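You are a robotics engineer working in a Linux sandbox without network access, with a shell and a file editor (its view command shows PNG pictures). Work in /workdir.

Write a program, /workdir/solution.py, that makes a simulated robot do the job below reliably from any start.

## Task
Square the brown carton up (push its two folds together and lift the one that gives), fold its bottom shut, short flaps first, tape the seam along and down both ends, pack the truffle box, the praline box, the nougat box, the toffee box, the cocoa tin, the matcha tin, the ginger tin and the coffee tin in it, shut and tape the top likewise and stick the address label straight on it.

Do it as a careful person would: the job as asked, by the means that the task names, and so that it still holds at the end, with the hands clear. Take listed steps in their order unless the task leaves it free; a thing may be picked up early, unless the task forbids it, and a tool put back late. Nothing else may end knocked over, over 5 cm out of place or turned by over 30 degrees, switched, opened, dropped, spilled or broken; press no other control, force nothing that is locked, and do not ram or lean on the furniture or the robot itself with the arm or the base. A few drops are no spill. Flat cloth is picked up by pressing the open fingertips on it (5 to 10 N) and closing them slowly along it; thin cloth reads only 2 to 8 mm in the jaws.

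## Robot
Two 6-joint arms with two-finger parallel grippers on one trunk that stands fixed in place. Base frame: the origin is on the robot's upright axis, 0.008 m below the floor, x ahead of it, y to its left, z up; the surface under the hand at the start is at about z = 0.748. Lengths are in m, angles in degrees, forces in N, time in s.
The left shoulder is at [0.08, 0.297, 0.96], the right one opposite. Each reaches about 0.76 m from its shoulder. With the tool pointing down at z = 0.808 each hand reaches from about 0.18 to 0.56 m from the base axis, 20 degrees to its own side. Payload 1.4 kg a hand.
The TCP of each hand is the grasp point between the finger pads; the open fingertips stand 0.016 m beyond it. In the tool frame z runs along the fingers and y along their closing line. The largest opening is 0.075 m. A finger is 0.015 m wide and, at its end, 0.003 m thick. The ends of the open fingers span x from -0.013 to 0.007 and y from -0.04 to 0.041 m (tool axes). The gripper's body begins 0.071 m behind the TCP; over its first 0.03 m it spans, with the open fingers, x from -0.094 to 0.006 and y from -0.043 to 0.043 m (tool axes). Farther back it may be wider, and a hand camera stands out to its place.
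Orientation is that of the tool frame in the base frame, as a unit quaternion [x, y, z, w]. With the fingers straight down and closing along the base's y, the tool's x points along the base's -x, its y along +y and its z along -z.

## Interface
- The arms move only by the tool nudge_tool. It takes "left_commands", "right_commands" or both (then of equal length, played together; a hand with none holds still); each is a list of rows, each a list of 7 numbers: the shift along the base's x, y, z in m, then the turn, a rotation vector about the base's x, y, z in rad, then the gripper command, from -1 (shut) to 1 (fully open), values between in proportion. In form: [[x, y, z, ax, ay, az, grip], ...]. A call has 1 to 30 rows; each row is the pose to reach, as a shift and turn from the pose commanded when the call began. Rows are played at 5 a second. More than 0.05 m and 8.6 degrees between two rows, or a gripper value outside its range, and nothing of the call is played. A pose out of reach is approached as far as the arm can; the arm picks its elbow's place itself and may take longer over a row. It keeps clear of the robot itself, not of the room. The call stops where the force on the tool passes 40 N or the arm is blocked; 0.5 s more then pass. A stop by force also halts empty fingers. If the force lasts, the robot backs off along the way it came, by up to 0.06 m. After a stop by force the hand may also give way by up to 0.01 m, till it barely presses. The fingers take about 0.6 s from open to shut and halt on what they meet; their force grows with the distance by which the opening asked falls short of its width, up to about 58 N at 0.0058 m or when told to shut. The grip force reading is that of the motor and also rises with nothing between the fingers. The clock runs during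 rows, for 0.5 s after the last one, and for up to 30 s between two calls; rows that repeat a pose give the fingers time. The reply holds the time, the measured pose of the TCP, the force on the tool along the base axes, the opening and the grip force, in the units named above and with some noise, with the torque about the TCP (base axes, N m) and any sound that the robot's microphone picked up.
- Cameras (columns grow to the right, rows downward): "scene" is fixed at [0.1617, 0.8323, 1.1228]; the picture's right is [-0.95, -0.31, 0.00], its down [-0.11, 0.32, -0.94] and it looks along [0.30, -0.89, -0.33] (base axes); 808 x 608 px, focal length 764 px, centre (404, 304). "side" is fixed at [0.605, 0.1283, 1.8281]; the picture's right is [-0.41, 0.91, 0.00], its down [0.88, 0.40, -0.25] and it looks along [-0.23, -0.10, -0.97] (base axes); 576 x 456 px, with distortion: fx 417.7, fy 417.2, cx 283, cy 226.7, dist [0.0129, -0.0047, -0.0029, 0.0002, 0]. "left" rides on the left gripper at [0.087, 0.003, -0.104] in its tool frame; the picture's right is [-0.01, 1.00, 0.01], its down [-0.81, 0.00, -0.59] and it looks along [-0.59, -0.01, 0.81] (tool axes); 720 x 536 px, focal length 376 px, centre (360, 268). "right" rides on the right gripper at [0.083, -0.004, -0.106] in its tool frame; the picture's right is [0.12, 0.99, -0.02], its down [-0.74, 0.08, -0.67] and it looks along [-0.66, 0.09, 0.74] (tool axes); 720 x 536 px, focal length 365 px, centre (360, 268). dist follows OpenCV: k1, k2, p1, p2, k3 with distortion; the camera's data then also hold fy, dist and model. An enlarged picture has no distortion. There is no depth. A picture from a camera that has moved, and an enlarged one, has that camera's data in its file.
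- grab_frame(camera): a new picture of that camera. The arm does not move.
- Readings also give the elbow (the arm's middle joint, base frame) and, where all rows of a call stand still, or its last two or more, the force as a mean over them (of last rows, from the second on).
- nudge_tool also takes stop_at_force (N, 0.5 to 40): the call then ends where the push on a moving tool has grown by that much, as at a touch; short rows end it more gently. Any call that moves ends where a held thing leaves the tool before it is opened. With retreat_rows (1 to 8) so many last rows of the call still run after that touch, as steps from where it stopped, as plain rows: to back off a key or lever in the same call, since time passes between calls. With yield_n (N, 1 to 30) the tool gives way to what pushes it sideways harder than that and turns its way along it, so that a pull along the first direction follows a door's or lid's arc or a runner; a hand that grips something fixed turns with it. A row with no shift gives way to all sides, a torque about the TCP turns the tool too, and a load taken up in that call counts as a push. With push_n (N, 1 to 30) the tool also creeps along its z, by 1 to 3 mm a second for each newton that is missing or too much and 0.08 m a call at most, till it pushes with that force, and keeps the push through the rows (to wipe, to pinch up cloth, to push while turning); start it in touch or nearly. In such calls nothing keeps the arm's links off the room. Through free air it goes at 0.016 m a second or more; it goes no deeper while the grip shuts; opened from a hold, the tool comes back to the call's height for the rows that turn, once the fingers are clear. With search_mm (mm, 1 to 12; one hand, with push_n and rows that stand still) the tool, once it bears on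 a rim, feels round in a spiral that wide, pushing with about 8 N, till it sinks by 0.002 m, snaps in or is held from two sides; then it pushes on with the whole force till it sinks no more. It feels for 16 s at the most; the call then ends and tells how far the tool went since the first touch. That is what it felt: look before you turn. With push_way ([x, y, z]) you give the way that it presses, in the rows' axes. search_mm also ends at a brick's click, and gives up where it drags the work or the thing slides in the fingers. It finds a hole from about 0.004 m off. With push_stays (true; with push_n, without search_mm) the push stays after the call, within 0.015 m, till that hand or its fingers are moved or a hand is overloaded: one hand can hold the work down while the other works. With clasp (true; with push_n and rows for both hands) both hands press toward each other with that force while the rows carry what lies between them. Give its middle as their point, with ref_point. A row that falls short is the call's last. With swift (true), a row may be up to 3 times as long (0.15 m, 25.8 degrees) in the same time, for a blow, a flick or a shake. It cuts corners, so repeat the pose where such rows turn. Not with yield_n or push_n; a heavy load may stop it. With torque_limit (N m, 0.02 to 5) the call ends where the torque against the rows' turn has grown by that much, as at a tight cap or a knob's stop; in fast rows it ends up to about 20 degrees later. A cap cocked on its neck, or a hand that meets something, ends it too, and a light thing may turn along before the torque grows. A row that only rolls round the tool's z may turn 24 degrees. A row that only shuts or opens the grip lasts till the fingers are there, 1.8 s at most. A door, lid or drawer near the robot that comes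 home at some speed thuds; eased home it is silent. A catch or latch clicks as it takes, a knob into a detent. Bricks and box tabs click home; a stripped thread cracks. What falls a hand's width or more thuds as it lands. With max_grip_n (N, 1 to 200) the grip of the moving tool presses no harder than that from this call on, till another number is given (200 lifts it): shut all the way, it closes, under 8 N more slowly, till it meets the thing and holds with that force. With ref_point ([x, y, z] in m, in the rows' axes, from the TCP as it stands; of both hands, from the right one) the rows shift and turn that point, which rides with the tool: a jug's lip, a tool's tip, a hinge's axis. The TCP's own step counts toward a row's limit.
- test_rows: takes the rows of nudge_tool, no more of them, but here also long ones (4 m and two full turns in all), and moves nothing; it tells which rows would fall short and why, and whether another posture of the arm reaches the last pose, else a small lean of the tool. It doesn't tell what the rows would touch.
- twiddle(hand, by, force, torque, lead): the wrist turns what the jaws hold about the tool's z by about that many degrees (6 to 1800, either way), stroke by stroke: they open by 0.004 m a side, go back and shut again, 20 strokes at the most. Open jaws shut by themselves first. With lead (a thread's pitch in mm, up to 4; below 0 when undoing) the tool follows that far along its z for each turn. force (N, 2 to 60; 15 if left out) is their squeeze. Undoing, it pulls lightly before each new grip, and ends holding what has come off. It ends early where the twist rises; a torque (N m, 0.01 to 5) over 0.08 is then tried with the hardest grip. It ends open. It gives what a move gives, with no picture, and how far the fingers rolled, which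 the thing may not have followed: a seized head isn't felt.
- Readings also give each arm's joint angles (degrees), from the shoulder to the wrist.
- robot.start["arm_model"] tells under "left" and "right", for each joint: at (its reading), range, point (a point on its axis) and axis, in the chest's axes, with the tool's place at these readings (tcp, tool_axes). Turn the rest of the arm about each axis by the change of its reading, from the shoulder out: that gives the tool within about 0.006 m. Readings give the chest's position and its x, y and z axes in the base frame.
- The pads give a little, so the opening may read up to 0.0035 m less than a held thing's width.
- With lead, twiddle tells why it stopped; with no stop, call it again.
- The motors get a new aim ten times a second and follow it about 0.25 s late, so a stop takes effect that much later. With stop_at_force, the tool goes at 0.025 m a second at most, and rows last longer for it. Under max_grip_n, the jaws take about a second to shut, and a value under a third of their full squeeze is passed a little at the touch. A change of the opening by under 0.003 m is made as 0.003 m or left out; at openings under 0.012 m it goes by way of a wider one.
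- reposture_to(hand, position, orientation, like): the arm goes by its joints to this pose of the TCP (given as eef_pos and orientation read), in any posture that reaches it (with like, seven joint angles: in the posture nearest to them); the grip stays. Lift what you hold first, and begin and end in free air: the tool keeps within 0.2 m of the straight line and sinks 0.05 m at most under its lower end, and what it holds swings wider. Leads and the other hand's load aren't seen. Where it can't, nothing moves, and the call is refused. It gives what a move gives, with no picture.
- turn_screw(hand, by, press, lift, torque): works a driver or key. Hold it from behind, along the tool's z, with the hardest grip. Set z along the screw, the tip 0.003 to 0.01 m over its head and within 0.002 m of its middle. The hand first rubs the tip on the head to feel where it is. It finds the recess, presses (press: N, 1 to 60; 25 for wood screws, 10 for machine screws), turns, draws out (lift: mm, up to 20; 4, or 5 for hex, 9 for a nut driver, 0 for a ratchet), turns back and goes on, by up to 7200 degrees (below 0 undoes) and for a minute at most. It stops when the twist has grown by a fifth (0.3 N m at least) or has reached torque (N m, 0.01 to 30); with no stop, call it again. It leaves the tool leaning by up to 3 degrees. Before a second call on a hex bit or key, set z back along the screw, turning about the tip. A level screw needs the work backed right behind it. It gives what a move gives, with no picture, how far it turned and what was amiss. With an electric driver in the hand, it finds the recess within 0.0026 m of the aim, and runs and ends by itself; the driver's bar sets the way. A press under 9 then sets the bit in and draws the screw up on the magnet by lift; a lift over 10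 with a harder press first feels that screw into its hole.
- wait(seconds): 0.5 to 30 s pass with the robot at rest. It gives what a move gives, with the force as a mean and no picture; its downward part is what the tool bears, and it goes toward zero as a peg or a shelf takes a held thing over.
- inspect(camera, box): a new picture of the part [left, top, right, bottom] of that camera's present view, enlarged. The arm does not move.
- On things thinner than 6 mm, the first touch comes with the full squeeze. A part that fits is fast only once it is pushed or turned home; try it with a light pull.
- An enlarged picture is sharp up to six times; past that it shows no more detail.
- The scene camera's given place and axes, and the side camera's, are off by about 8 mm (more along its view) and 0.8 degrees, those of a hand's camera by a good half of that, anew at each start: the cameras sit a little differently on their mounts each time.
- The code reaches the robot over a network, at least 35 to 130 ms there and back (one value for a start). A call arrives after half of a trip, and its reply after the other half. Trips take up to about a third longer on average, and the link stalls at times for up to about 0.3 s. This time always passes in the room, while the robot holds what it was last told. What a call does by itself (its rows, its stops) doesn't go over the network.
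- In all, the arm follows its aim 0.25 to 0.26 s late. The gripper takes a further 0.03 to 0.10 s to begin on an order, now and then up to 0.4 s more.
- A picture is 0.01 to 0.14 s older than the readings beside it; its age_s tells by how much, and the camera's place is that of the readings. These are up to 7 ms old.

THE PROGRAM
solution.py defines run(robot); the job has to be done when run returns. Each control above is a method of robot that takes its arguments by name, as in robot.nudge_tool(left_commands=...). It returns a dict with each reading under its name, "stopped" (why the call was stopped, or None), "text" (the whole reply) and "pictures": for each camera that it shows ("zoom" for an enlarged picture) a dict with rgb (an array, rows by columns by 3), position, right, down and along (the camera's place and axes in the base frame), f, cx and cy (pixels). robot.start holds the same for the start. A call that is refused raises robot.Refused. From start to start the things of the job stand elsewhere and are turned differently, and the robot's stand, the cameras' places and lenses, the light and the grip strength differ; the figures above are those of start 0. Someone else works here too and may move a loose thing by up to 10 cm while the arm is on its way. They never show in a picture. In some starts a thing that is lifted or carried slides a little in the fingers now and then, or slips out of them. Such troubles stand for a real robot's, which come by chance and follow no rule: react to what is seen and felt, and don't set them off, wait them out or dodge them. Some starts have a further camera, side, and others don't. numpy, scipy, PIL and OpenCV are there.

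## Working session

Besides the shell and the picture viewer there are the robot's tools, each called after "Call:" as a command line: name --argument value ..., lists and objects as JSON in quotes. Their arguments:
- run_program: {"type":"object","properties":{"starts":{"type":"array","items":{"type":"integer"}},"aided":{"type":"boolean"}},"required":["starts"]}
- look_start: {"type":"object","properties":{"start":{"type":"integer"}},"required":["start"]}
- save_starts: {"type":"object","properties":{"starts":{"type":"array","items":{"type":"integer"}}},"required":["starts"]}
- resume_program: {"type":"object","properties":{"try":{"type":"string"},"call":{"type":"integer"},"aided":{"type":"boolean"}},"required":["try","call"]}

Start 0 reads:
time: 0.0
left_eef_pos: [0.3028, 0.251, 0.9623]
left_orientation: [0.0, 1.0, -0.003, -0.002]
left_ft_force: [0.6, 0.8, 0.1]
left_torque: [0.04, 0.0, 0.01]
left_gripper_width: 0.0749
left_gripper_force: 0.2
left_joint angles: [9.5, 4.4, 0.0, 104.0, 71.7, 89.7, 9.5]
left_elbow: [0.1, 0.293, 1.2229]
right_eef_pos: [0.2707, -0.0276, 0.9634]
right_orientation: [-0.003, 1.0, 0.003, -0.001]
right_ft_force: [0.6, 0.1, 0.0]
right_torque: [0.0, 0.03, 0.0]
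right_gripper_width: 0.0749
right_gripper_force: 0.0
right_joint angles: [46.8, 22.4, 0.0, 81.6, 75.9, 89.7, 46.6]
right_elbow: [0.1421, -0.212, 1.204]
chest position: [-0.0001, -0.0, 0.96]
chest axes: [[1.0, 0.0002, 0.0], [-0.0002, 1.0, 0.0], [0.0, 0.0, 1.0]]
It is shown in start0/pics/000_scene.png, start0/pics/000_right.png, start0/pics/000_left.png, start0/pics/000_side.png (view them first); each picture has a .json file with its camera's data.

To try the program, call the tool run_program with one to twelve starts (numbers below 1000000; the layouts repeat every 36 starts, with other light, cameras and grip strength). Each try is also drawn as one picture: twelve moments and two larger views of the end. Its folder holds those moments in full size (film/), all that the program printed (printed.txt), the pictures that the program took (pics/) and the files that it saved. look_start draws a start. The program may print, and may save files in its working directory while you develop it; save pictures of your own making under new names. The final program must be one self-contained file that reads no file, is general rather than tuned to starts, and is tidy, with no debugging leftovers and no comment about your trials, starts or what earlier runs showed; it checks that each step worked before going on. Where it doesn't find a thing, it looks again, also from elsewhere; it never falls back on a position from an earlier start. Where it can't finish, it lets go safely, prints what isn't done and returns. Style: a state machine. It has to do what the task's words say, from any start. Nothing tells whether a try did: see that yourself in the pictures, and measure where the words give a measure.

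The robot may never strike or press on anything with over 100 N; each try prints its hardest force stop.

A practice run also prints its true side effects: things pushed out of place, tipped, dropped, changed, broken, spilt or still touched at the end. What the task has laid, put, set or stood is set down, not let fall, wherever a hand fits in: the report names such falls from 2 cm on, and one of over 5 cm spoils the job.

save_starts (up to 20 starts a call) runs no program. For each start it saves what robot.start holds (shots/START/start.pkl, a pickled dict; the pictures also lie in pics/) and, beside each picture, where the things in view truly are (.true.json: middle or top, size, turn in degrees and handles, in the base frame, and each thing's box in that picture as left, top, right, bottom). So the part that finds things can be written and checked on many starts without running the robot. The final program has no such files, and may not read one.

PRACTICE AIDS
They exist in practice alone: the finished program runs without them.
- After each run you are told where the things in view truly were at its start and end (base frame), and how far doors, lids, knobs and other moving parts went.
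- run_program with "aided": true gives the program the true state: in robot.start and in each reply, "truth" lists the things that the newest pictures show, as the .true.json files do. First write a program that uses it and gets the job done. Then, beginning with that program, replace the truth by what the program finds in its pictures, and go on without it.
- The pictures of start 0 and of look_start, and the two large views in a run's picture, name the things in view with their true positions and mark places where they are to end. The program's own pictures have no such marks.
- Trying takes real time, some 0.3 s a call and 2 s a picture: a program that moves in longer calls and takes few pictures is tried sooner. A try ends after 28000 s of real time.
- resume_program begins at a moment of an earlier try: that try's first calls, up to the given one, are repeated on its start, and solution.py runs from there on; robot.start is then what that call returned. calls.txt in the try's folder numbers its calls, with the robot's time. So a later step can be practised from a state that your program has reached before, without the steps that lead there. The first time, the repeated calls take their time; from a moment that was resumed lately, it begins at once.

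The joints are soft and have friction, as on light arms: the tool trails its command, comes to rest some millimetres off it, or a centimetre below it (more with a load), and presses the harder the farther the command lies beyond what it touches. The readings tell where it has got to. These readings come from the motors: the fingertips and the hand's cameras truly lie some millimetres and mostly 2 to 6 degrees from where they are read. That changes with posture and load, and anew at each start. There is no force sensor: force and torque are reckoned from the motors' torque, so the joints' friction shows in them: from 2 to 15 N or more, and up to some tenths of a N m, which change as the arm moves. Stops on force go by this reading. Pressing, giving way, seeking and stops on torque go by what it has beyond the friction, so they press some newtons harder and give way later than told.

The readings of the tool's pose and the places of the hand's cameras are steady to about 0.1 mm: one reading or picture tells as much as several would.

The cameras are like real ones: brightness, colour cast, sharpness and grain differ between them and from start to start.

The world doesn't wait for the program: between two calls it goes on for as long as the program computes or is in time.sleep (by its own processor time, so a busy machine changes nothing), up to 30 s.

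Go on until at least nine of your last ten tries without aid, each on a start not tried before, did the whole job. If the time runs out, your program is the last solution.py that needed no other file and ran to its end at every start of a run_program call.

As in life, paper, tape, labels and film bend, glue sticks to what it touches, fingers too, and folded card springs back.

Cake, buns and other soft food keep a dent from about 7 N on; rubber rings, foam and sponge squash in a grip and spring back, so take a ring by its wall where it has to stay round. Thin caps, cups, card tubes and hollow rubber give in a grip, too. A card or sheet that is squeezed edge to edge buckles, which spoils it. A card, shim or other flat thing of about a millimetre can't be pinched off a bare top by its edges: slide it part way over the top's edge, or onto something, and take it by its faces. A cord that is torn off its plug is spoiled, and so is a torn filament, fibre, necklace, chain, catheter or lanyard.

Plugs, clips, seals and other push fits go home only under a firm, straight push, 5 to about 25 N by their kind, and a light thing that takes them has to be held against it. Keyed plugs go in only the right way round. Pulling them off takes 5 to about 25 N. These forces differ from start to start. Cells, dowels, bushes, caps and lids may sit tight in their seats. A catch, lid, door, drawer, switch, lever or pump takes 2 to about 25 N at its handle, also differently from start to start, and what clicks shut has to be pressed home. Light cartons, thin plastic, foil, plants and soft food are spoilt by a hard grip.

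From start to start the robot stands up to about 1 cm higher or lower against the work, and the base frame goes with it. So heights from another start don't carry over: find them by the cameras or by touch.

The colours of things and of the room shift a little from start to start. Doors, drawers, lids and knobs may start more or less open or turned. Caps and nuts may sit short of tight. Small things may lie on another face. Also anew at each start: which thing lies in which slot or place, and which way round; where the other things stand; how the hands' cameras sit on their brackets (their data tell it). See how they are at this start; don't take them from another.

```bash
cd /workdir && ls -laR . | head -60 && cat start0/pics/*.json && nproc && free -g && python3 -c "import sys; print(sys.version)" && pip list 2>/dev/null
```

```text
.:
total 16
drwxr-xr-x  4 agent agent 4096 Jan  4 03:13 .
drwxr-xr-x 22 root  root  4096 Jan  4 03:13 ..
drwxr-xr-x  2 agent agent 4096 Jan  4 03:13 pics
drwxr-xr-x  3 agent agent 4096 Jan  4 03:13 start0

./pics:
total 8
drwxr-xr-x 2 agent agent 4096 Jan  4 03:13 .
drwxr-xr-x 4 agent agent 4096 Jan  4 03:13 ..

./start0:
total 12
drwxr-xr-x 3 agent agent 4096 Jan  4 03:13 .
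drwxr-xr-x 4 agent agent 4096 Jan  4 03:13 ..
drwxr-xr-x 2 agent agent 4096 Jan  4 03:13 pics

./start0/pics:
total 2272
drwxr-xr-x 2 agent agent   4096 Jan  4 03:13 .
drwxr-xr-x 3 agent agent   4096 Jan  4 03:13 ..
-rw-r--r-- 1 agent agent    198 Jan  1  1970 000_left.json
-rw-r--r-- 1 agent agent 546898 Jan  1  1970 000_left.png
-rw-r--r-- 1 agent agent    198 Jan  1  1970 000_right.json
-rw-r--r-- 1 agent agent 502825 Jan  1  1970 000_right.png
-rw-r--r-- 1 agent agent    199 Jan  1  1970 000_scene.json
-rw-r--r-- 1 agent agent 762509 Jan  1  1970 000_scene.png
-rw-r--r-- 1 agent agent    274 Jan  1  1970 000_side.json
-rw-r--r-- 1 agent agent 482651 Jan  1  1970 000_side.png
{"position": [0.216, 0.2552, 1.0665], "right": [0.0076, 0.9999, -0.0131], "down": [0.8106, 0.0014, 0.5855], "along": [0.5855, -0.0152, -0.8106], "f": 375.7, "cx": 360.0, "cy": 268.0, "age_s": 0.027}{"position": [0.1877, -0.0319, 1.0691], "right": [-0.1241, 0.9919, 0.0239], "down": [0.7408, 0.0767, 0.6673], "along": [0.6601, 0.1005, -0.7444], "f": 365.3, "cx": 360.0, "cy": 268.0, "age_s": 0.04}{"position": [0.1617, 0.8323, 1.1228], "right": [-0.9493, -0.3145, 0.0], "down": [-0.1051, 0.3172, -0.9425], "along": [0.2964, -0.8947, -0.3342], "f": 764.3, "cx": 404.0, "cy": 304.0, "age_s": 0.102}{"position": [0.605, 0.1283, 1.8281], "right": [-0.4136, 0.9104, 0.0], "down": [0.8809, 0.4002, -0.2526], "along": [-0.23, -0.1045, -0.9676], "f": 417.7, "cx": 283.0, "cy": 226.7, "fy": 417.2, "dist": [0.0129, -0.0047, -0.0029, 0.0002, 0], "model": "radial", "age_s": 0.089}2
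               total        used        free      shared  buff/cache   available
Mem:               3           0           3           0           0           3
Swap:              0           0           0
3.13.15 (main, Aug  5 2026, 12:25:43) [GCC 15.3.0]
```

View /workdir/start0/pics/000_scene.png

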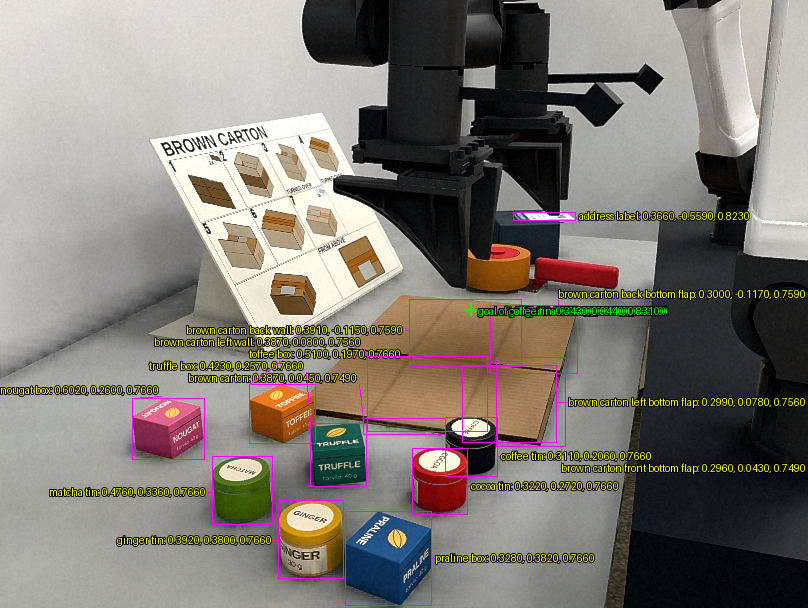

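View /workdir/start0/pics/000_side.png

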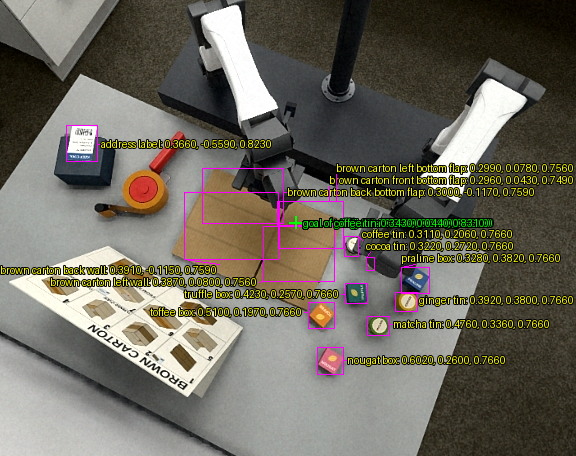

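View /workdir/start0/pics/000_left.png

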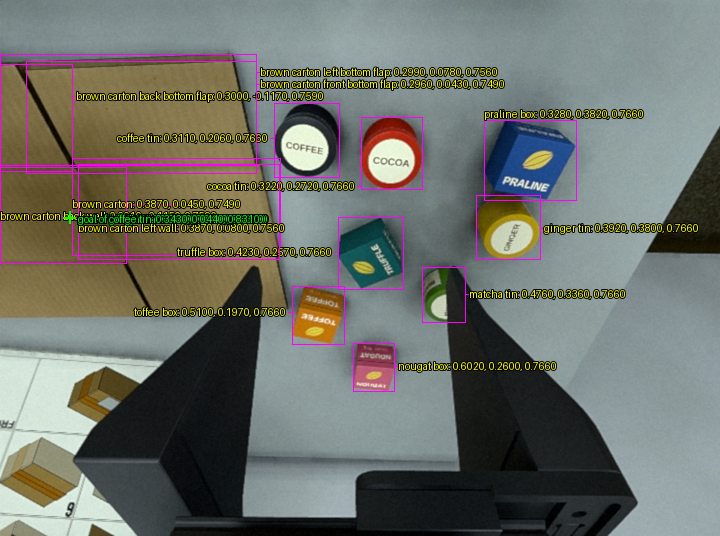

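View /workdir/start0/pics/000_right.png

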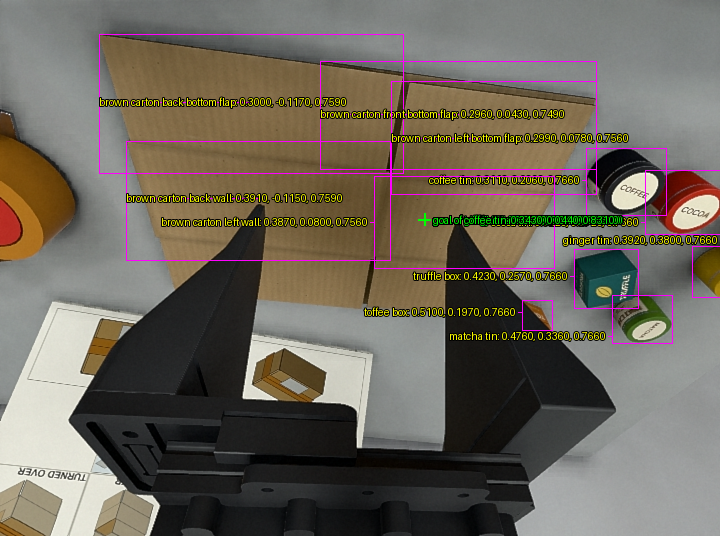

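Call:
save_starts --starts '[0,1,2,3,4,5,6,7,8,9,10,11,12,13,14,15,16,17]'

```text
shots/0: start.pkl, pics/000_scene.true.json, pics/000_right.true.json, pics/000_left.true.json, pics/000_side.true.json
shots/1: start.pkl, pics/000_scene.true.json, pics/000_right.true.json, pics/000_left.true.json, pics/000_side.true.json
shots/2: start.pkl, pics/000_scene.true.json, pics/000_right.true.json, pics/000_left.true.json, pics/000_side.true.json
shots/3: start.pkl, pics/000_scene.true.json, pics/000_right.true.json, pics/000_left.true.json, pics/000_side.true.json
shots/4: start.pkl, pics/000_scene.true.json, pics/000_right.true.json, pics/000_left.true.json, pics/000_side.true.json
shots/5: start.pkl, pics/000_scene.true.json, pics/000_right.true.json, pics/000_left.true.json, pics/000_side.true.json
shots/6: start.pkl, pics/000_scene.true.json, pics/000_right.true.json, pics/000_left.true.json, pics/000_side.true.json
shots/7: start.pkl, pics/000_scene.true.json, pics/000_right.true.json, pics/000_left.true.json, pics/000_side.true.json
shots/8: start.pkl, pics/000_scene.true.json, pics/000_right.true.json, pics/000_left.true.json, pics/000_side.true.json
shots/9: start.pkl, pics/000_scene.true.json, pics/000_right.true.json, pics/000_left.true.json, pics/000_side.true.json
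shots/10: start.pkl, pics/000_scene.true.json, pics/000_right.true.json, pics/000_left.true.json, pics/000_side.true.json
shots/11: start.pkl, pics/000_scene.true.json, pics/000_right.true.json, pics/000_left.true.json, pics/000_side.true.json
shots/12: start.pkl, pics/000_scene.true.json, pics/000_right.true.json, pics/000_left.true.json, pics/000_side.true.json
shots/13: start.pkl, pics/000_scene.true.json, pics/000_right.true.json, pics/000_left.true.json, pics/000_side.true.json
shots/14: start.pkl, pics/000_scene.true.json, pics/000_right.true.json, pics/000_left.true.json, pics/000_side.true.json
shots/15: start.pkl, pics/000_scene.true.json, pics/000_right.true.json, pics/000_left.true.json, pics/000_side.true.json
shots/16: start.pkl, pics/000_scene.true.json, pics/000_right.true.json, pics/000_left.true.json, pics/000_side.true.json
shots/17: start.pkl, pics/000_scene.true.json, pics/000_right.true.json, pics/000_left.true.json, pics/000_side.true.json
```

```bash
cd /workdir && ls -R shots | head -40; python3 -c "
import numpy, scipy, PIL, cv2
print(numpy.__version__, scipy.__version__, PIL.__version__, cv2.__version__)"; python3 -c "import matplotlib" ; python3 -c "import mujoco"; which gcc g++
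```

```text
shots:
0
1
10
11
12
13
14
15
16
17
2
3
4
5
6
7
8
9

shots/0:
pics
start.pkl

shots/0/pics:
000_left.json
000_left.png
000_left.true.json
000_right.json
000_right.png
000_right.true.json
000_scene.json
000_scene.png
000_scene.true.json
000_side.json
000_side.png
000_side.true.json

shots/1:
pics
2.3.5 1.16.1 12.3.0 4.12.0Traceback (most recent call last):
  File "<string>", line 1, in <module>
    import matplotlib
ModuleNotFoundError: No module named 'matplotlib'
which: no gcc in (/usr/local/sbin:/usr/local/bin:/usr/sbin:/usr/bin:/sbin:/bin)
which: no g++ in (/usr/local/sbin:/usr/local/bin:/usr/sbin:/usr/bin:/sbin:/bin)
```

```bash
cd /workdir && python3 - <<'E'
import pickle, json, numpy as np
s=pickle.load(open('shots/0/start.pkl','rb'))
for k,v in s.items():
    if k=='pictures':
        for c,p in v.items():
            print(c,{a:(b.shape if a=='rgb' else b) for a,b in p.items()})
    else: print(k,':',v)
for c in ['side','scene']:
    print(c)
    t=json.load(open(f'shots/0/pics/000_{c}.true.json'))
    for x in (t if isinstance(t,list) else t.items()): print(x)
E
python3 -c "import mujoco; print(mujoco.__version__)"
```

```text
stopped : None
text : time: 0.0
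left_eef_pos: [0.3028, 0.251, 0.9623]
left_orientation: [0.0, 1.0, -0.003, -0.002]
left_ft_force: [0.6, 0.8, 0.1]
left_torque: [0.04, 0.0, 0.01]
left_gripper_width: 0.0749
left_gripper_force: 0.2
left_joint angles: [9.5, 4.4, 0.0, 104.0, 71.7, 89.7, 9.5]
left_elbow: [0.1, 0.293, 1.2229]
right_eef_pos: [0.2707, -0.0276, 0.9634]
right_orientation: [-0.003, 1.0, 0.003, -0.001]
right_ft_force: [0.6, 0.1, 0.0]
right_torque: [0.0, 0.03, 0.0]
right_gripper_width: 0.0749
right_gripper_force: 0.0
right_joint angles: [46.8, 22.4, 0.0, 81.6, 75.9, 89.7, 46.6]
right_elbow: [0.1421, -0.212, 1.204]
chest position: [-0.0001, -0.0, 0.96]
chest axes: [[1.0, 0.0002, 0.0], [-0.0002, 1.0, 0.0], [0.0, 0.0, 1.0]]
time : 0.0
left_eef_pos : [0.3028, 0.251, 0.9623]
left_orientation : [0.0, 1.0, -0.003, -0.002]
left_ft_force : [0.6, 0.8, 0.1]
left_torque : [0.04, 0.0, 0.01]
left_gripper_width : 0.0749
left_gripper_force : 0.2
left_joint angles : [9.5, 4.4, 0.0, 104.0, 71.7, 89.7, 9.5]
left_elbow : [0.1, 0.293, 1.2229]
right_eef_pos : [0.2707, -0.0276, 0.9634]
right_orientation : [-0.003, 1.0, 0.003, -0.001]
right_ft_force : [0.6, 0.1, 0.0]
right_torque : [0.0, 0.03, 0.0]
right_gripper_width : 0.0749
right_gripper_force : 0.0
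right_joint angles : [46.8, 22.4, 0.0, 81.6, 75.9, 89.7, 46.6]
right_elbow : [0.1421, -0.212, 1.204]
chest position : [-0.0001, -0.0, 0.96]
chest axes : [[1.0, 0.0002, 0.0], [-0.0002, 1.0, 0.0], [0.0, 0.0, 1.0]]
scene {'position': array([0.1617, 0.8323, 1.1228]), 'right': array([-0.9493, -0.3145,  0.    ]), 'down': array([-0.1051,  0.3172, -0.9425]), 'along': array([ 0.2964, -0.8947, -0.3342]), 'f': 764.3, 'cx': 404.0, 'cy': 304.0, 'age_s': 0.102, 'rgb': (608, 808, 3)}
right {'position': array([ 0.1877, -0.0319,  1.0691]), 'right': array([-0.1241,  0.9919,  0.0239]), 'down': array([0.7408, 0.0767, 0.6673]), 'along': array([ 0.6601,  0.1005, -0.7444]), 'f': 365.3, 'cx': 360.0, 'cy': 268.0, 'age_s': 0.04, 'rgb': (536, 720, 3)}
left {'position': array([0.216 , 0.2552, 1.0665]), 'right': array([ 0.0076,  0.9999, -0.0131]), 'down': array([0.8106, 0.0014, 0.5855]), 'along': array([ 0.5855, -0.0152, -0.8106]), 'f': 375.7, 'cx': 360.0, 'cy': 268.0, 'age_s': 0.027, 'rgb': (536, 720, 3)}
side {'position': array([0.605 , 0.1283, 1.8281]), 'right': array([-0.4136,  0.9104,  0.    ]), 'down': array([ 0.8809,  0.4002, -0.2526]), 'along': array([-0.23  , -0.1045, -0.9676]), 'f': 417.7, 'cx': 283.0, 'cy': 226.7, 'fy': 417.2, 'dist': array([ 0.0129, -0.0047, -0.0029,  0.0002,  0.    ]), 'model': 'radial', 'age_s': 0.089, 'rgb': (456, 576, 3)}
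arm_model : {'left': {'at': [9.52, 4.43, 0.0, 104.04, 71.7, 89.7, 9.47], 'range': [[-148.0, 173.0], [-88.0, 118.0], [0.0, 0.0], [2.0, 175.0], [-88.0, 88.0], [2.0, 178.0], [-118.0, 118.0]], 'point': [[0.06, 0.3, -0.0409], [0.0797, 0.2967, 0.0], [0.0797, 0.2967, 0.0], [0.0999, 0.2933, 0.2632], [0.3478, 0.2517, 0.2425], [0.3865, 0.2453, 0.1684], [0.3474, 0.2516, 0.1332]], 'axis': [[0.0, 0.0, -1.0], [0.1653, 0.9862, 0.0], [0.0, 0.0, 0.0], [0.1653, 0.9862, 0.0], [0.1653, 0.9862, 0.0], [0.9862, -0.1653, -0.003], [0.0038, 0.0047, 1.0]], 'slides': [False, False, False, False, False, False, False], 'tcp': [0.3029, 0.251, 0.0024], 'tool_axes': [[-1.0, 0.0007, 0.0038], [0.0007, 1.0, -0.0047], [-0.0038, -0.0047, -1.0]]}, 'right': {'at': [46.83, 22.35, 0.0, 81.59, 75.93, 89.72, 46.58], 'range': [[-148.0, 173.0], [-88.0, 118.0], [0.0, 0.0], [2.0, 175.0], [-88.0, 88.0], [2.0, 178.0], [-118.0, 118.0]], 'point': [[0.06, -0.3, -0.0409], [0.0737, -0.2854, 0.0], [0.0737, -0.2854, 0.0], [0.1424, -0.2122, 0.2442], [0.3149, -0.0282, 0.2434], [0.3421, 0.0007, 0.1694], [0.315, -0.028, 0.1341]], 'axis': [[0.0, 0.0, 1.0], [-0.7293, 0.6842, 0.0], [0.0, 0.0, 0.0], [-0.7293, 0.6842, 0.0], [-0.7293, 0.6842, 0.0], [-0.6842, -0.7293, -0.0021], [-0.0021, 0.0048, -1.0]], 'slides': [False, False, False, False, False, False, False], 'tcp': [0.2707, -0.0275, 0.0032], 'tool_axes': [[-1.0, -0.0044, 0.002], [-0.0044, 1.0, 0.0049], [-0.0021, 0.0048, -1.0]]}}
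side
('time_s', 0.0)
('things', [{'name': 'brown carton', 'centre': [0.387, 0.045, 0.749], 'size': [0.23, 0.101, 0.004], 'yaw': -89.0, 'tilt': 0, 'foot_top_z': [0.748, 0.751]}, {'name': 'truffle box', 'centre': [0.423, 0.257, 0.766], 'size': [0.046, 0.046, 0.036], 'yaw': -152.0, 'tilt': 0, 'foot_top_z': [0.748, 0.784], 'box': [345, 283, 367, 303]}, {'name': 'brown carton inside', 'top': [0.343, 0.044, 0.831], 'size': [0.218, 0.148], 'yaw': -89.0}, {'name': 'praline box', 'centre': [0.328, 0.382, 0.766], 'size': [0.046, 0.046, 0.036], 'yaw': 79.0, 'tilt': 0, 'foot_top_z': [0.748, 0.784], 'box': [401, 267, 429, 293]}, {'name': 'nougat box', 'centre': [0.602, 0.26, 0.766], 'size': [0.046, 0.046, 0.036], 'yaw': 83.0, 'tilt': 0, 'foot_top_z': [0.748, 0.784], 'box': [317, 347, 343, 374]}, {'name': 'toffee box', 'centre': [0.51, 0.197, 0.766], 'size': [0.046, 0.046, 0.036], 'yaw': -107.0, 'tilt': 0, 'foot_top_z': [0.748, 0.784], 'box': [308, 302, 334, 328]}, {'name': 'cocoa tin', 'centre': [0.322, 0.272, 0.766], 'size': [0.047, 0.047, 0.037], 'yaw': 84.0, 'tilt': 0, 'foot_top_z': [0.748, 0.785], 'box': [366, 257, 374, 270]}, {'name': 'matcha tin', 'centre': [0.476, 0.336, 0.766], 'size': [0.047, 0.047, 0.037], 'yaw': -6.0, 'tilt': 0, 'foot_top_z': [0.748, 0.785], 'box': [367, 316, 389, 335]}, {'name': 'ginger tin', 'centre': [0.392, 0.38, 0.766], 'size': [0.047, 0.047, 0.037], 'yaw': 173.0, 'tilt': 0, 'foot_top_z': [0.748, 0.785], 'box': [395, 292, 417, 311]}, {'name': 'coffee tin', 'centre': [0.311, 0.206, 0.766], 'size': [0.047, 0.047, 0.037], 'yaw': 79.0, 'tilt': 0, 'foot_top_z': [0.748, 0.785], 'box': [344, 236, 358, 256]}, {'name': 'address label', 'centre': [0.366, -0.559, 0.823], 'size': [0.065, 0.1, 0.0], 'yaw': -68.0, 'tilt': 0, 'foot_top_z': [0.822, 0.824], 'box': [66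, 125, 97, 161]}, {'name': 'brown carton back bottom flap', 'centre': [0.3, -0.117, 0.759], 'handles': [[0.269, -0.155, 0.759]], 'moves': 'turns', 'axis': [0.02, -1.0, 0.0], 'pivot': [0.341, -0.116, 0.759], 'now': 0.0, 'shut_open': [90.0, 0.0], 'box': [202, 168, 283, 223]}, {'name': 'brown carton front bottom flap', 'centre': [0.296, 0.043, 0.749], 'handles': [[0.263, 0.079, 0.749]], 'moves': 'turns', 'axis': [-0.02, 1.0, 0.0], 'pivot': [0.337, 0.044, 0.749], 'now': 0.0, 'shut_open': [90.0, 0.0], 'box': [277, 201, 343, 225]}, {'name': 'brown carton left bottom flap', 'centre': [0.299, 0.078, 0.756], 'handles': [[0.268, 0.051, 0.757]], 'moves': 'turns', 'axis': [0.02, -1.0, 0.03], 'pivot': [0.34, 0.079, 0.756], 'now': 0.0, 'shut_open': [90.0, 0.0], 'box': [279, 201, 343, 248]}, {'name': 'brown carton back wall', 'centre': [0.391, -0.115, 0.759], 'moves': 'turns', 'axis': [-1.0, -0.02, 0.0], 'pivot': [0.394, -0.23, 0.757], 'now': 178.0, 'shut_open': [90.0, 0.0], 'box': [184, 192, 278, 259]}, {'name': 'brown carton left wall', 'centre': [0.387, 0.08, 0.756], 'moves': 'turns', 'axis': [-1.0, -0.02, 0.0], 'pivot': [0.389, 0.0, 0.757], 'now': 2.0, 'shut_open': [90.0, 0.0], 'box': [263, 226, 334, 281]}])
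scene
('time_s', 0.0)
('things', [{'name': 'brown carton', 'centre': [0.387, 0.045, 0.749], 'size': [0.23, 0.101, 0.004], 'yaw': -89.0, 'tilt': 0, 'foot_top_z': [0.748, 0.751], 'box': [363, 418, 445, 434]}, {'name': 'truffle box', 'centre': [0.423, 0.257, 0.766], 'size': [0.046, 0.046, 0.036], 'yaw': -152.0, 'tilt': 0, 'foot_top_z': [0.748, 0.784], 'box': [310, 423, 366, 486]}, {'name': 'brown carton inside', 'top': [0.343, 0.044, 0.831], 'size': [0.218, 0.148], 'yaw': -89.0}, {'name': 'praline box', 'centre': [0.328, 0.382, 0.766], 'size': [0.046, 0.046, 0.036], 'yaw': 79.0, 'tilt': 0, 'foot_top_z': [0.748, 0.784], 'box': [345, 511, 431, 605]}, {'name': 'nougat box', 'centre': [0.602, 0.26, 0.766], 'size': [0.046, 0.046, 0.036], 'yaw': 83.0, 'tilt': 0, 'foot_top_z': [0.748, 0.784], 'box': [132, 398, 204, 459]}, {'name': 'toffee box', 'centre': [0.51, 0.197, 0.766], 'size': [0.046, 0.046, 0.036], 'yaw': -107.0, 'tilt': 0, 'foot_top_z': [0.748, 0.784], 'box': [249, 384, 315, 443]}, {'name': 'cocoa tin', 'centre': [0.322, 0.272, 0.766], 'size': [0.047, 0.047, 0.037], 'yaw': 84.0, 'tilt': 0, 'foot_top_z': [0.748, 0.785], 'box': [412, 448, 467, 514]}, {'name': 'matcha tin', 'centre': [0.476, 0.336, 0.766], 'size': [0.047, 0.047, 0.037], 'yaw': -6.0, 'tilt': 0, 'foot_top_z': [0.748, 0.785], 'box': [212, 456, 272, 524]}, {'name': 'ginger tin', 'centre': [0.392, 0.38, 0.766], 'size': [0.047, 0.047, 0.037], 'yaw': 173.0, 'tilt': 0, 'foot_top_z': [0.748, 0.785], 'box': [278, 500, 343, 578]}, {'name': 'coffee tin', 'centre': [0.311, 0.206, 0.766], 'size': [0.047, 0.047, 0.037], 'yaw': 79.0, 'tilt': 0, 'foot_top_z': [0.748, 0.785], 'box': [445, 417, 497, 476]}, {'name': 'address label', 'centre': [0.366, -0.559, 0.823], 'size': [0.065, 0.1, 0.0], 'yaw': -68.0, 'tilt': 0, 'foot_top_z':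 [0.822, 0.824], 'box': [513, 212, 575, 220]}, {'name': 'brown carton back bottom flap', 'centre': [0.3, -0.117, 0.759], 'handles': [[0.269, -0.155, 0.759]], 'moves': 'turns', 'axis': [0.02, -1.0, 0.0], 'pivot': [0.341, -0.116, 0.759], 'now': 0.0, 'shut_open': [90.0, 0.0], 'box': [490, 305, 577, 373]}, {'name': 'brown carton front bottom flap', 'centre': [0.296, 0.043, 0.749], 'handles': [[0.263, 0.079, 0.749]], 'moves': 'turns', 'axis': [-0.02, 1.0, 0.0], 'pivot': [0.337, 0.044, 0.749], 'now': 0.0, 'shut_open': [90.0, 0.0], 'box': [496, 357, 565, 446]}, {'name': 'brown carton left bottom flap', 'centre': [0.299, 0.078, 0.756], 'handles': [[0.268, 0.051, 0.757]], 'moves': 'turns', 'axis': [0.02, -1.0, 0.03], 'pivot': [0.34, 0.079, 0.756], 'now': 0.0, 'shut_open': [90.0, 0.0], 'box': [462, 365, 556, 442]}, {'name': 'brown carton back wall', 'centre': [0.391, -0.115, 0.759], 'moves': 'turns', 'axis': [-1.0, -0.02, 0.0], 'pivot': [0.394, -0.23, 0.757], 'now': 178.0, 'shut_open': [90.0, 0.0], 'box': [409, 299, 521, 366]}, {'name': 'brown carton left wall', 'centre': [0.387, 0.08, 0.756], 'moves': 'turns', 'axis': [-1.0, -0.02, 0.0], 'pivot': [0.389, 0.0, 0.757], 'now': 2.0, 'shut_open': [90.0, 0.0], 'box': [367, 356, 487, 431]}])
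3.10.0
```

```bash
cd /workdir && python3 - <<'E'
import pickle, json, numpy as np, cv2
from PIL import Image
for cam,sc in (('side',1),('scene',0.72),('right',0.8),('left',0.8)):
    ims=[]
    for i in range(12):
        s=pickle.load(open(f'shots/{i}/start.pkl','rb'))
        if cam in s['pictures']:
            im=cv2.resize(s['pictures'][cam]['rgb'],(576,440))
        else: im=np.zeros((440,576,3),np.uint8)
        cv2.putText(im,str(i),(10,30),0,1,(255,255,0),2)
        ims.append(im)
    g=np.vstack([np.hstack(ims[r*3:r*3+3]) for r in range(4)])
    Image.fromarray(g).save(f'/tmp/grid_{cam}.png')
for i in range(18):
    s=pickle.load(open(f'shots/{i}/start.pkl','rb'))
    th={}
    for c in s['pictures']:
        for t in json.load(open(f'shots/{i}/pics/000_{c}.true.json'))['things']: th[t['name']]=t
    print(i,list(s['pictures']),s['left_eef_pos'],s['right_eef_pos'])
    for n in th:
        if n in('brown carton','address label','brown carton inside') or not any(w in n for w in('box','tin','flap','wall')): print('   ',n,{k:v for k,v in th[n].items() if k not in('name','box')})
E
```

```text
0 ['scene', 'right', 'left', 'side'] [0.3028, 0.251, 0.9623] [0.2707, -0.0276, 0.9634]
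    brown carton {'centre': [0.387, 0.045, 0.749], 'size': [0.23, 0.101, 0.004], 'yaw': -89.0, 'tilt': 0, 'foot_top_z': [0.748, 0.751]}
    brown carton inside {'top': [0.343, 0.044, 0.831], 'size': [0.218, 0.148], 'yaw': -89.0}
    address label {'centre': [0.366, -0.559, 0.823], 'size': [0.065, 0.1, 0.0], 'yaw': -68.0, 'tilt': 0, 'foot_top_z': [0.822, 0.824]}
1 ['scene', 'right', 'left', 'side'] [0.3626, 0.3453, 0.9541] [0.2973, -0.4052, 0.9508]
    brown carton {'centre': [0.449, 0.033, 0.741], 'size': [0.23, 0.101, 0.004], 'yaw': -77.0, 'tilt': 0, 'foot_top_z': [0.739, 0.743]}
    brown carton inside {'top': [0.406, 0.023, 0.823], 'size': [0.218, 0.148], 'yaw': -77.0}
    address label {'centre': [0.443, -0.511, 0.814], 'size': [0.065, 0.1, 0.0], 'yaw': -115.0, 'tilt': 0, 'foot_top_z': [0.814, 0.815]}
    label feeder {'centre': [0.473, -0.525, 0.777], 'size': [0.12, 0.118, 0.075], 'yaw': -115.0, 'tilt': 0, 'foot_top_z': [0.739, 0.814]}
    red tape gun {'centre': [0.495, -0.345, 0.768], 'size': [0.307, 0.125, 0.058], 'yaw': -4.0, 'tilt': 0, 'foot_top_z': [0.739, 0.797], 'handles': [[0.401, -0.355, 0.768]]}
2 ['scene', 'right', 'left', 'side'] [0.1797, 0.5301, 0.9746] [0.2723, -0.0055, 0.9459]
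    brown carton {'centre': [0.457, 0.132, 0.733], 'size': [0.23, 0.101, 0.004], 'yaw': -83.0, 'tilt': 0, 'foot_top_z': [0.731, 0.734]}
    brown carton inside {'top': [0.413, 0.126, 0.814], 'size': [0.218, 0.148], 'yaw': -83.0}
    address label {'centre': [0.428, -0.443, 0.806], 'size': [0.065, 0.1, 0.0], 'yaw': -114.0, 'tilt': 0, 'foot_top_z': [0.805, 0.807]}
3 ['scene', 'right', 'left', 'side'] [0.341, 0.3862, 0.9467] [0.2708, 0.0012, 0.9464]
    brown carton {'centre': [0.409, 0.085, 0.734], 'size': [0.23, 0.101, 0.004], 'yaw': -81.0, 'tilt': 0, 'foot_top_z': [0.732, 0.736]}
    brown carton inside {'top': [0.365, 0.078, 0.816], 'size': [0.218, 0.148], 'yaw': -81.0}
    address label {'centre': [0.402, -0.404, 0.808], 'size': [0.065, 0.1, 0.0], 'yaw': -118.0, 'tilt': 0, 'foot_top_z': [0.807, 0.808]}
4 ['scene', 'right', 'left', 'side'] [0.2725, 0.3301, 0.9594] [0.2724, -0.0145, 0.9587]
    brown carton {'centre': [0.301, 0.094, 0.746], 'size': [0.23, 0.101, 0.004], 'yaw': -84.0, 'tilt': 0, 'foot_top_z': [0.744, 0.748]}
    brown carton inside {'top': [0.256, 0.089, 0.828], 'size': [0.218, 0.148], 'yaw': -84.0}
    address label {'centre': [0.561, -0.49, 0.819], 'size': [0.065, 0.1, 0.0], 'yaw': -95.0, 'tilt': 0, 'foot_top_z': [0.819, 0.82]}
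5 ['scene', 'right', 'left', 'side'] [0.3135, 0.309, 1.0256] [0.2719, 0.0195, 0.9785]
    brown carton {'centre': [0.413, 0.124, 0.743], 'size': [0.23, 0.101, 0.004], 'yaw': -80.0, 'tilt': 0, 'foot_top_z': [0.741, 0.744]}
    brown carton inside {'top': [0.369, 0.117, 0.824], 'size': [0.218, 0.148], 'yaw': -80.0}
    address label {'centre': [0.431, -0.444, 0.816], 'size': [0.065, 0.1, 0.0], 'yaw': -85.0, 'tilt': 0, 'foot_top_z': [0.815, 0.817]}
6 ['scene', 'right', 'left', 'side'] [0.2854, 0.2748, 0.9758] [0.2704, -0.0296, 0.9459]
    brown carton {'centre': [0.475, 0.042, 0.732], 'size': [0.23, 0.101, 0.004], 'yaw': -93.0, 'tilt': 0, 'foot_top_z': [0.731, 0.734]}
    brown carton inside {'top': [0.43, 0.044, 0.814], 'size': [0.218, 0.148], 'yaw': -93.0}
    address label {'centre': [0.41, -0.497, 0.806], 'size': [0.065, 0.1, 0.0], 'yaw': -57.0, 'tilt': 0, 'foot_top_z': [0.805, 0.807]}
7 ['scene', 'right', 'left', 'side'] [0.376, 0.2802, 0.9548] [0.2696, -0.0425, 0.9551]
    brown carton {'centre': [0.381, -0.001, 0.742], 'size': [0.23, 0.101, 0.004], 'yaw': -94.0, 'tilt': 0, 'foot_top_z': [0.74, 0.744]}
    brown carton inside {'top': [0.336, 0.002, 0.824], 'size': [0.218, 0.148], 'yaw': -94.0}
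    address label {'centre': [0.433, -0.543, 0.815], 'size': [0.065, 0.1, 0.0], 'yaw': -126.0, 'tilt': 0, 'foot_top_z': [0.815, 0.816]}
8 ['scene', 'right', 'left', 'side'] [0.3179, 0.3263, 1.002] [0.2705, -0.0281, 0.9527]
    brown carton {'centre': [0.399, 0.064, 0.74], 'size': [0.23, 0.101, 0.004], 'yaw': -88.0, 'tilt': 0, 'foot_top_z': [0.738, 0.741]}
    brown carton inside {'top': [0.354, 0.063, 0.821], 'size': [0.218, 0.148], 'yaw': -88.0}
    address label {'centre': [0.607, -0.437, 0.813], 'size': [0.065, 0.1, 0.0], 'yaw': -118.0, 'tilt': 0, 'foot_top_z': [0.812, 0.814]}
9 ['scene', 'right', 'left', 'side'] [0.3511, 0.1844, 0.9648] [0.3068, -0.1326, 0.9973]
    brown carton {'centre': [0.42, -0.068, 0.752], 'size': [0.23, 0.101, 0.004], 'yaw': -89.0, 'tilt': 0, 'foot_top_z': [0.75, 0.753]}
    brown carton inside {'top': [0.375, -0.069, 0.833], 'size': [0.218, 0.148], 'yaw': -89.0}
    address label {'centre': [0.215, -0.587, 0.825], 'size': [0.065, 0.1, 0.0], 'yaw': -122.0, 'tilt': 0, 'foot_top_z': [0.824, 0.826]}
10 ['scene', 'right', 'left', 'side'] [0.2166, 0.5114, 1.0094] [0.2697, -0.0439, 0.962]
    brown carton {'centre': [0.46, 0.055, 0.749], 'size': [0.23, 0.101, 0.004], 'yaw': -106.0, 'tilt': 0, 'foot_top_z': [0.747, 0.751]}
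    brown carton inside {'top': [0.417, 0.067, 0.831], 'size': [0.218, 0.148], 'yaw': -106.0}
    address label {'centre': [0.586, -0.502, 0.822], 'size': [0.065, 0.1, 0.0], 'yaw': -94.0, 'tilt': 0, 'foot_top_z': [0.822, 0.823]}
11 ['scene', 'right', 'left', 'side'] [0.2148, 0.5072, 1.0176] [0.27, -0.04, 1.0002]
    brown carton {'centre': [0.445, 0.038, 0.742], 'size': [0.23, 0.101, 0.004], 'yaw': -58.0, 'tilt': 0, 'foot_top_z': [0.741, 0.744]}
    brown carton inside {'top': [0.407, 0.015, 0.824], 'size': [0.218, 0.148], 'yaw': -58.0}
    address label {'centre': [0.676, -0.487, 0.816], 'size': [0.065, 0.1, 0.0], 'yaw': -64.0, 'tilt': 0, 'foot_top_z': [0.815, 0.817]}
12 ['scene', 'right', 'left', 'side'] [0.3427, 0.3089, 0.9557] [0.2693, 0.0141, 0.9562]
    brown carton {'centre': [0.379, 0.053, 0.742], 'size': [0.23, 0.101, 0.004], 'yaw': -83.0, 'tilt': 0, 'foot_top_z': [0.741, 0.744]}
    brown carton inside {'top': [0.335, 0.047, 0.824], 'size': [0.218, 0.148], 'yaw': -83.0}
    address label {'centre': [0.4, -0.512, 0.816], 'size': [0.065, 0.1, 0.0], 'yaw': -47.0, 'tilt': 0, 'foot_top_z': [0.815, 0.817]}
13 ['scene', 'right', 'left', 'side'] [0.3139, 0.2398, 0.9529] [0.2705, -0.035, 0.9521]
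    brown carton {'centre': [0.472, 0.016, 0.739], 'size': [0.23, 0.101, 0.004], 'yaw': -73.0, 'tilt': 0, 'foot_top_z': [0.737, 0.741]}
    brown carton inside {'top': [0.43, 0.003, 0.821], 'size': [0.218, 0.148], 'yaw': -73.0}
    address label {'centre': [0.48, -0.481, 0.813], 'size': [0.065, 0.1, 0.0], 'yaw': -77.0, 'tilt': 0, 'foot_top_z': [0.812, 0.813]}
14 ['scene', 'right', 'left', 'side'] [0.3504, 0.2482, 0.9744] [0.2634, -0.0666, 0.9852]
    brown carton {'centre': [0.361, -0.04, 0.734], 'size': [0.23, 0.101, 0.004], 'yaw': -95.0, 'tilt': 0, 'foot_top_z': [0.732, 0.736]}
    brown carton inside {'top': [0.317, -0.037, 0.816], 'size': [0.218, 0.148], 'yaw': -95.0}
    address label {'centre': [0.329, -0.555, 0.807], 'size': [0.065, 0.1, 0.0], 'yaw': -100.0, 'tilt': 0, 'foot_top_z': [0.807, 0.808]}
15 ['scene', 'right', 'left', 'side'] [0.3153, 0.2347, 1.0095] [0.2676, -0.0538, 0.9733]
    brown carton {'centre': [0.489, 0.029, 0.735], 'size': [0.23, 0.101, 0.004], 'yaw': -80.0, 'tilt': 0, 'foot_top_z': [0.734, 0.737]}
    brown carton inside {'top': [0.445, 0.021, 0.817], 'size': [0.218, 0.148], 'yaw': -80.0}
    address label {'centre': [0.571, -0.491, 0.809], 'size': [0.065, 0.1, 0.0], 'yaw': -83.0, 'tilt': 0, 'foot_top_z': [0.808, 0.81]}
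16 ['scene', 'right', 'left', 'side'] [0.2616, 0.2957, 0.9934] [0.2725, 0.0104, 0.9454]
    brown carton {'centre': [0.524, 0.122, 0.732], 'size': [0.23, 0.101, 0.004], 'yaw': -88.0, 'tilt': 0, 'foot_top_z': [0.73, 0.734]}
    brown carton inside {'top': [0.479, 0.12, 0.814], 'size': [0.218, 0.148], 'yaw': -88.0}
    address label {'centre': [0.513, -0.418, 0.805], 'size': [0.065, 0.1, 0.0], 'yaw': -68.0, 'tilt': 0, 'foot_top_z': [0.804, 0.806]}
17 ['scene', 'right', 'left', 'side'] [0.2628, 0.325, 0.9846] [0.2712, 0.0196, 0.9618]
    brown carton {'centre': [0.413, 0.167, 0.748], 'size': [0.23, 0.101, 0.004], 'yaw': -93.0, 'tilt': 0, 'foot_top_z': [0.747, 0.75]}
    brown carton inside {'top': [0.369, 0.169, 0.83], 'size': [0.218, 0.148], 'yaw': -93.0}
    address label {'centre': [0.5, -0.354, 0.822], 'size': [0.065, 0.1, 0.0], 'yaw': -88.0, 'tilt': 0, 'foot_top_z': [0.821, 0.823]}
```

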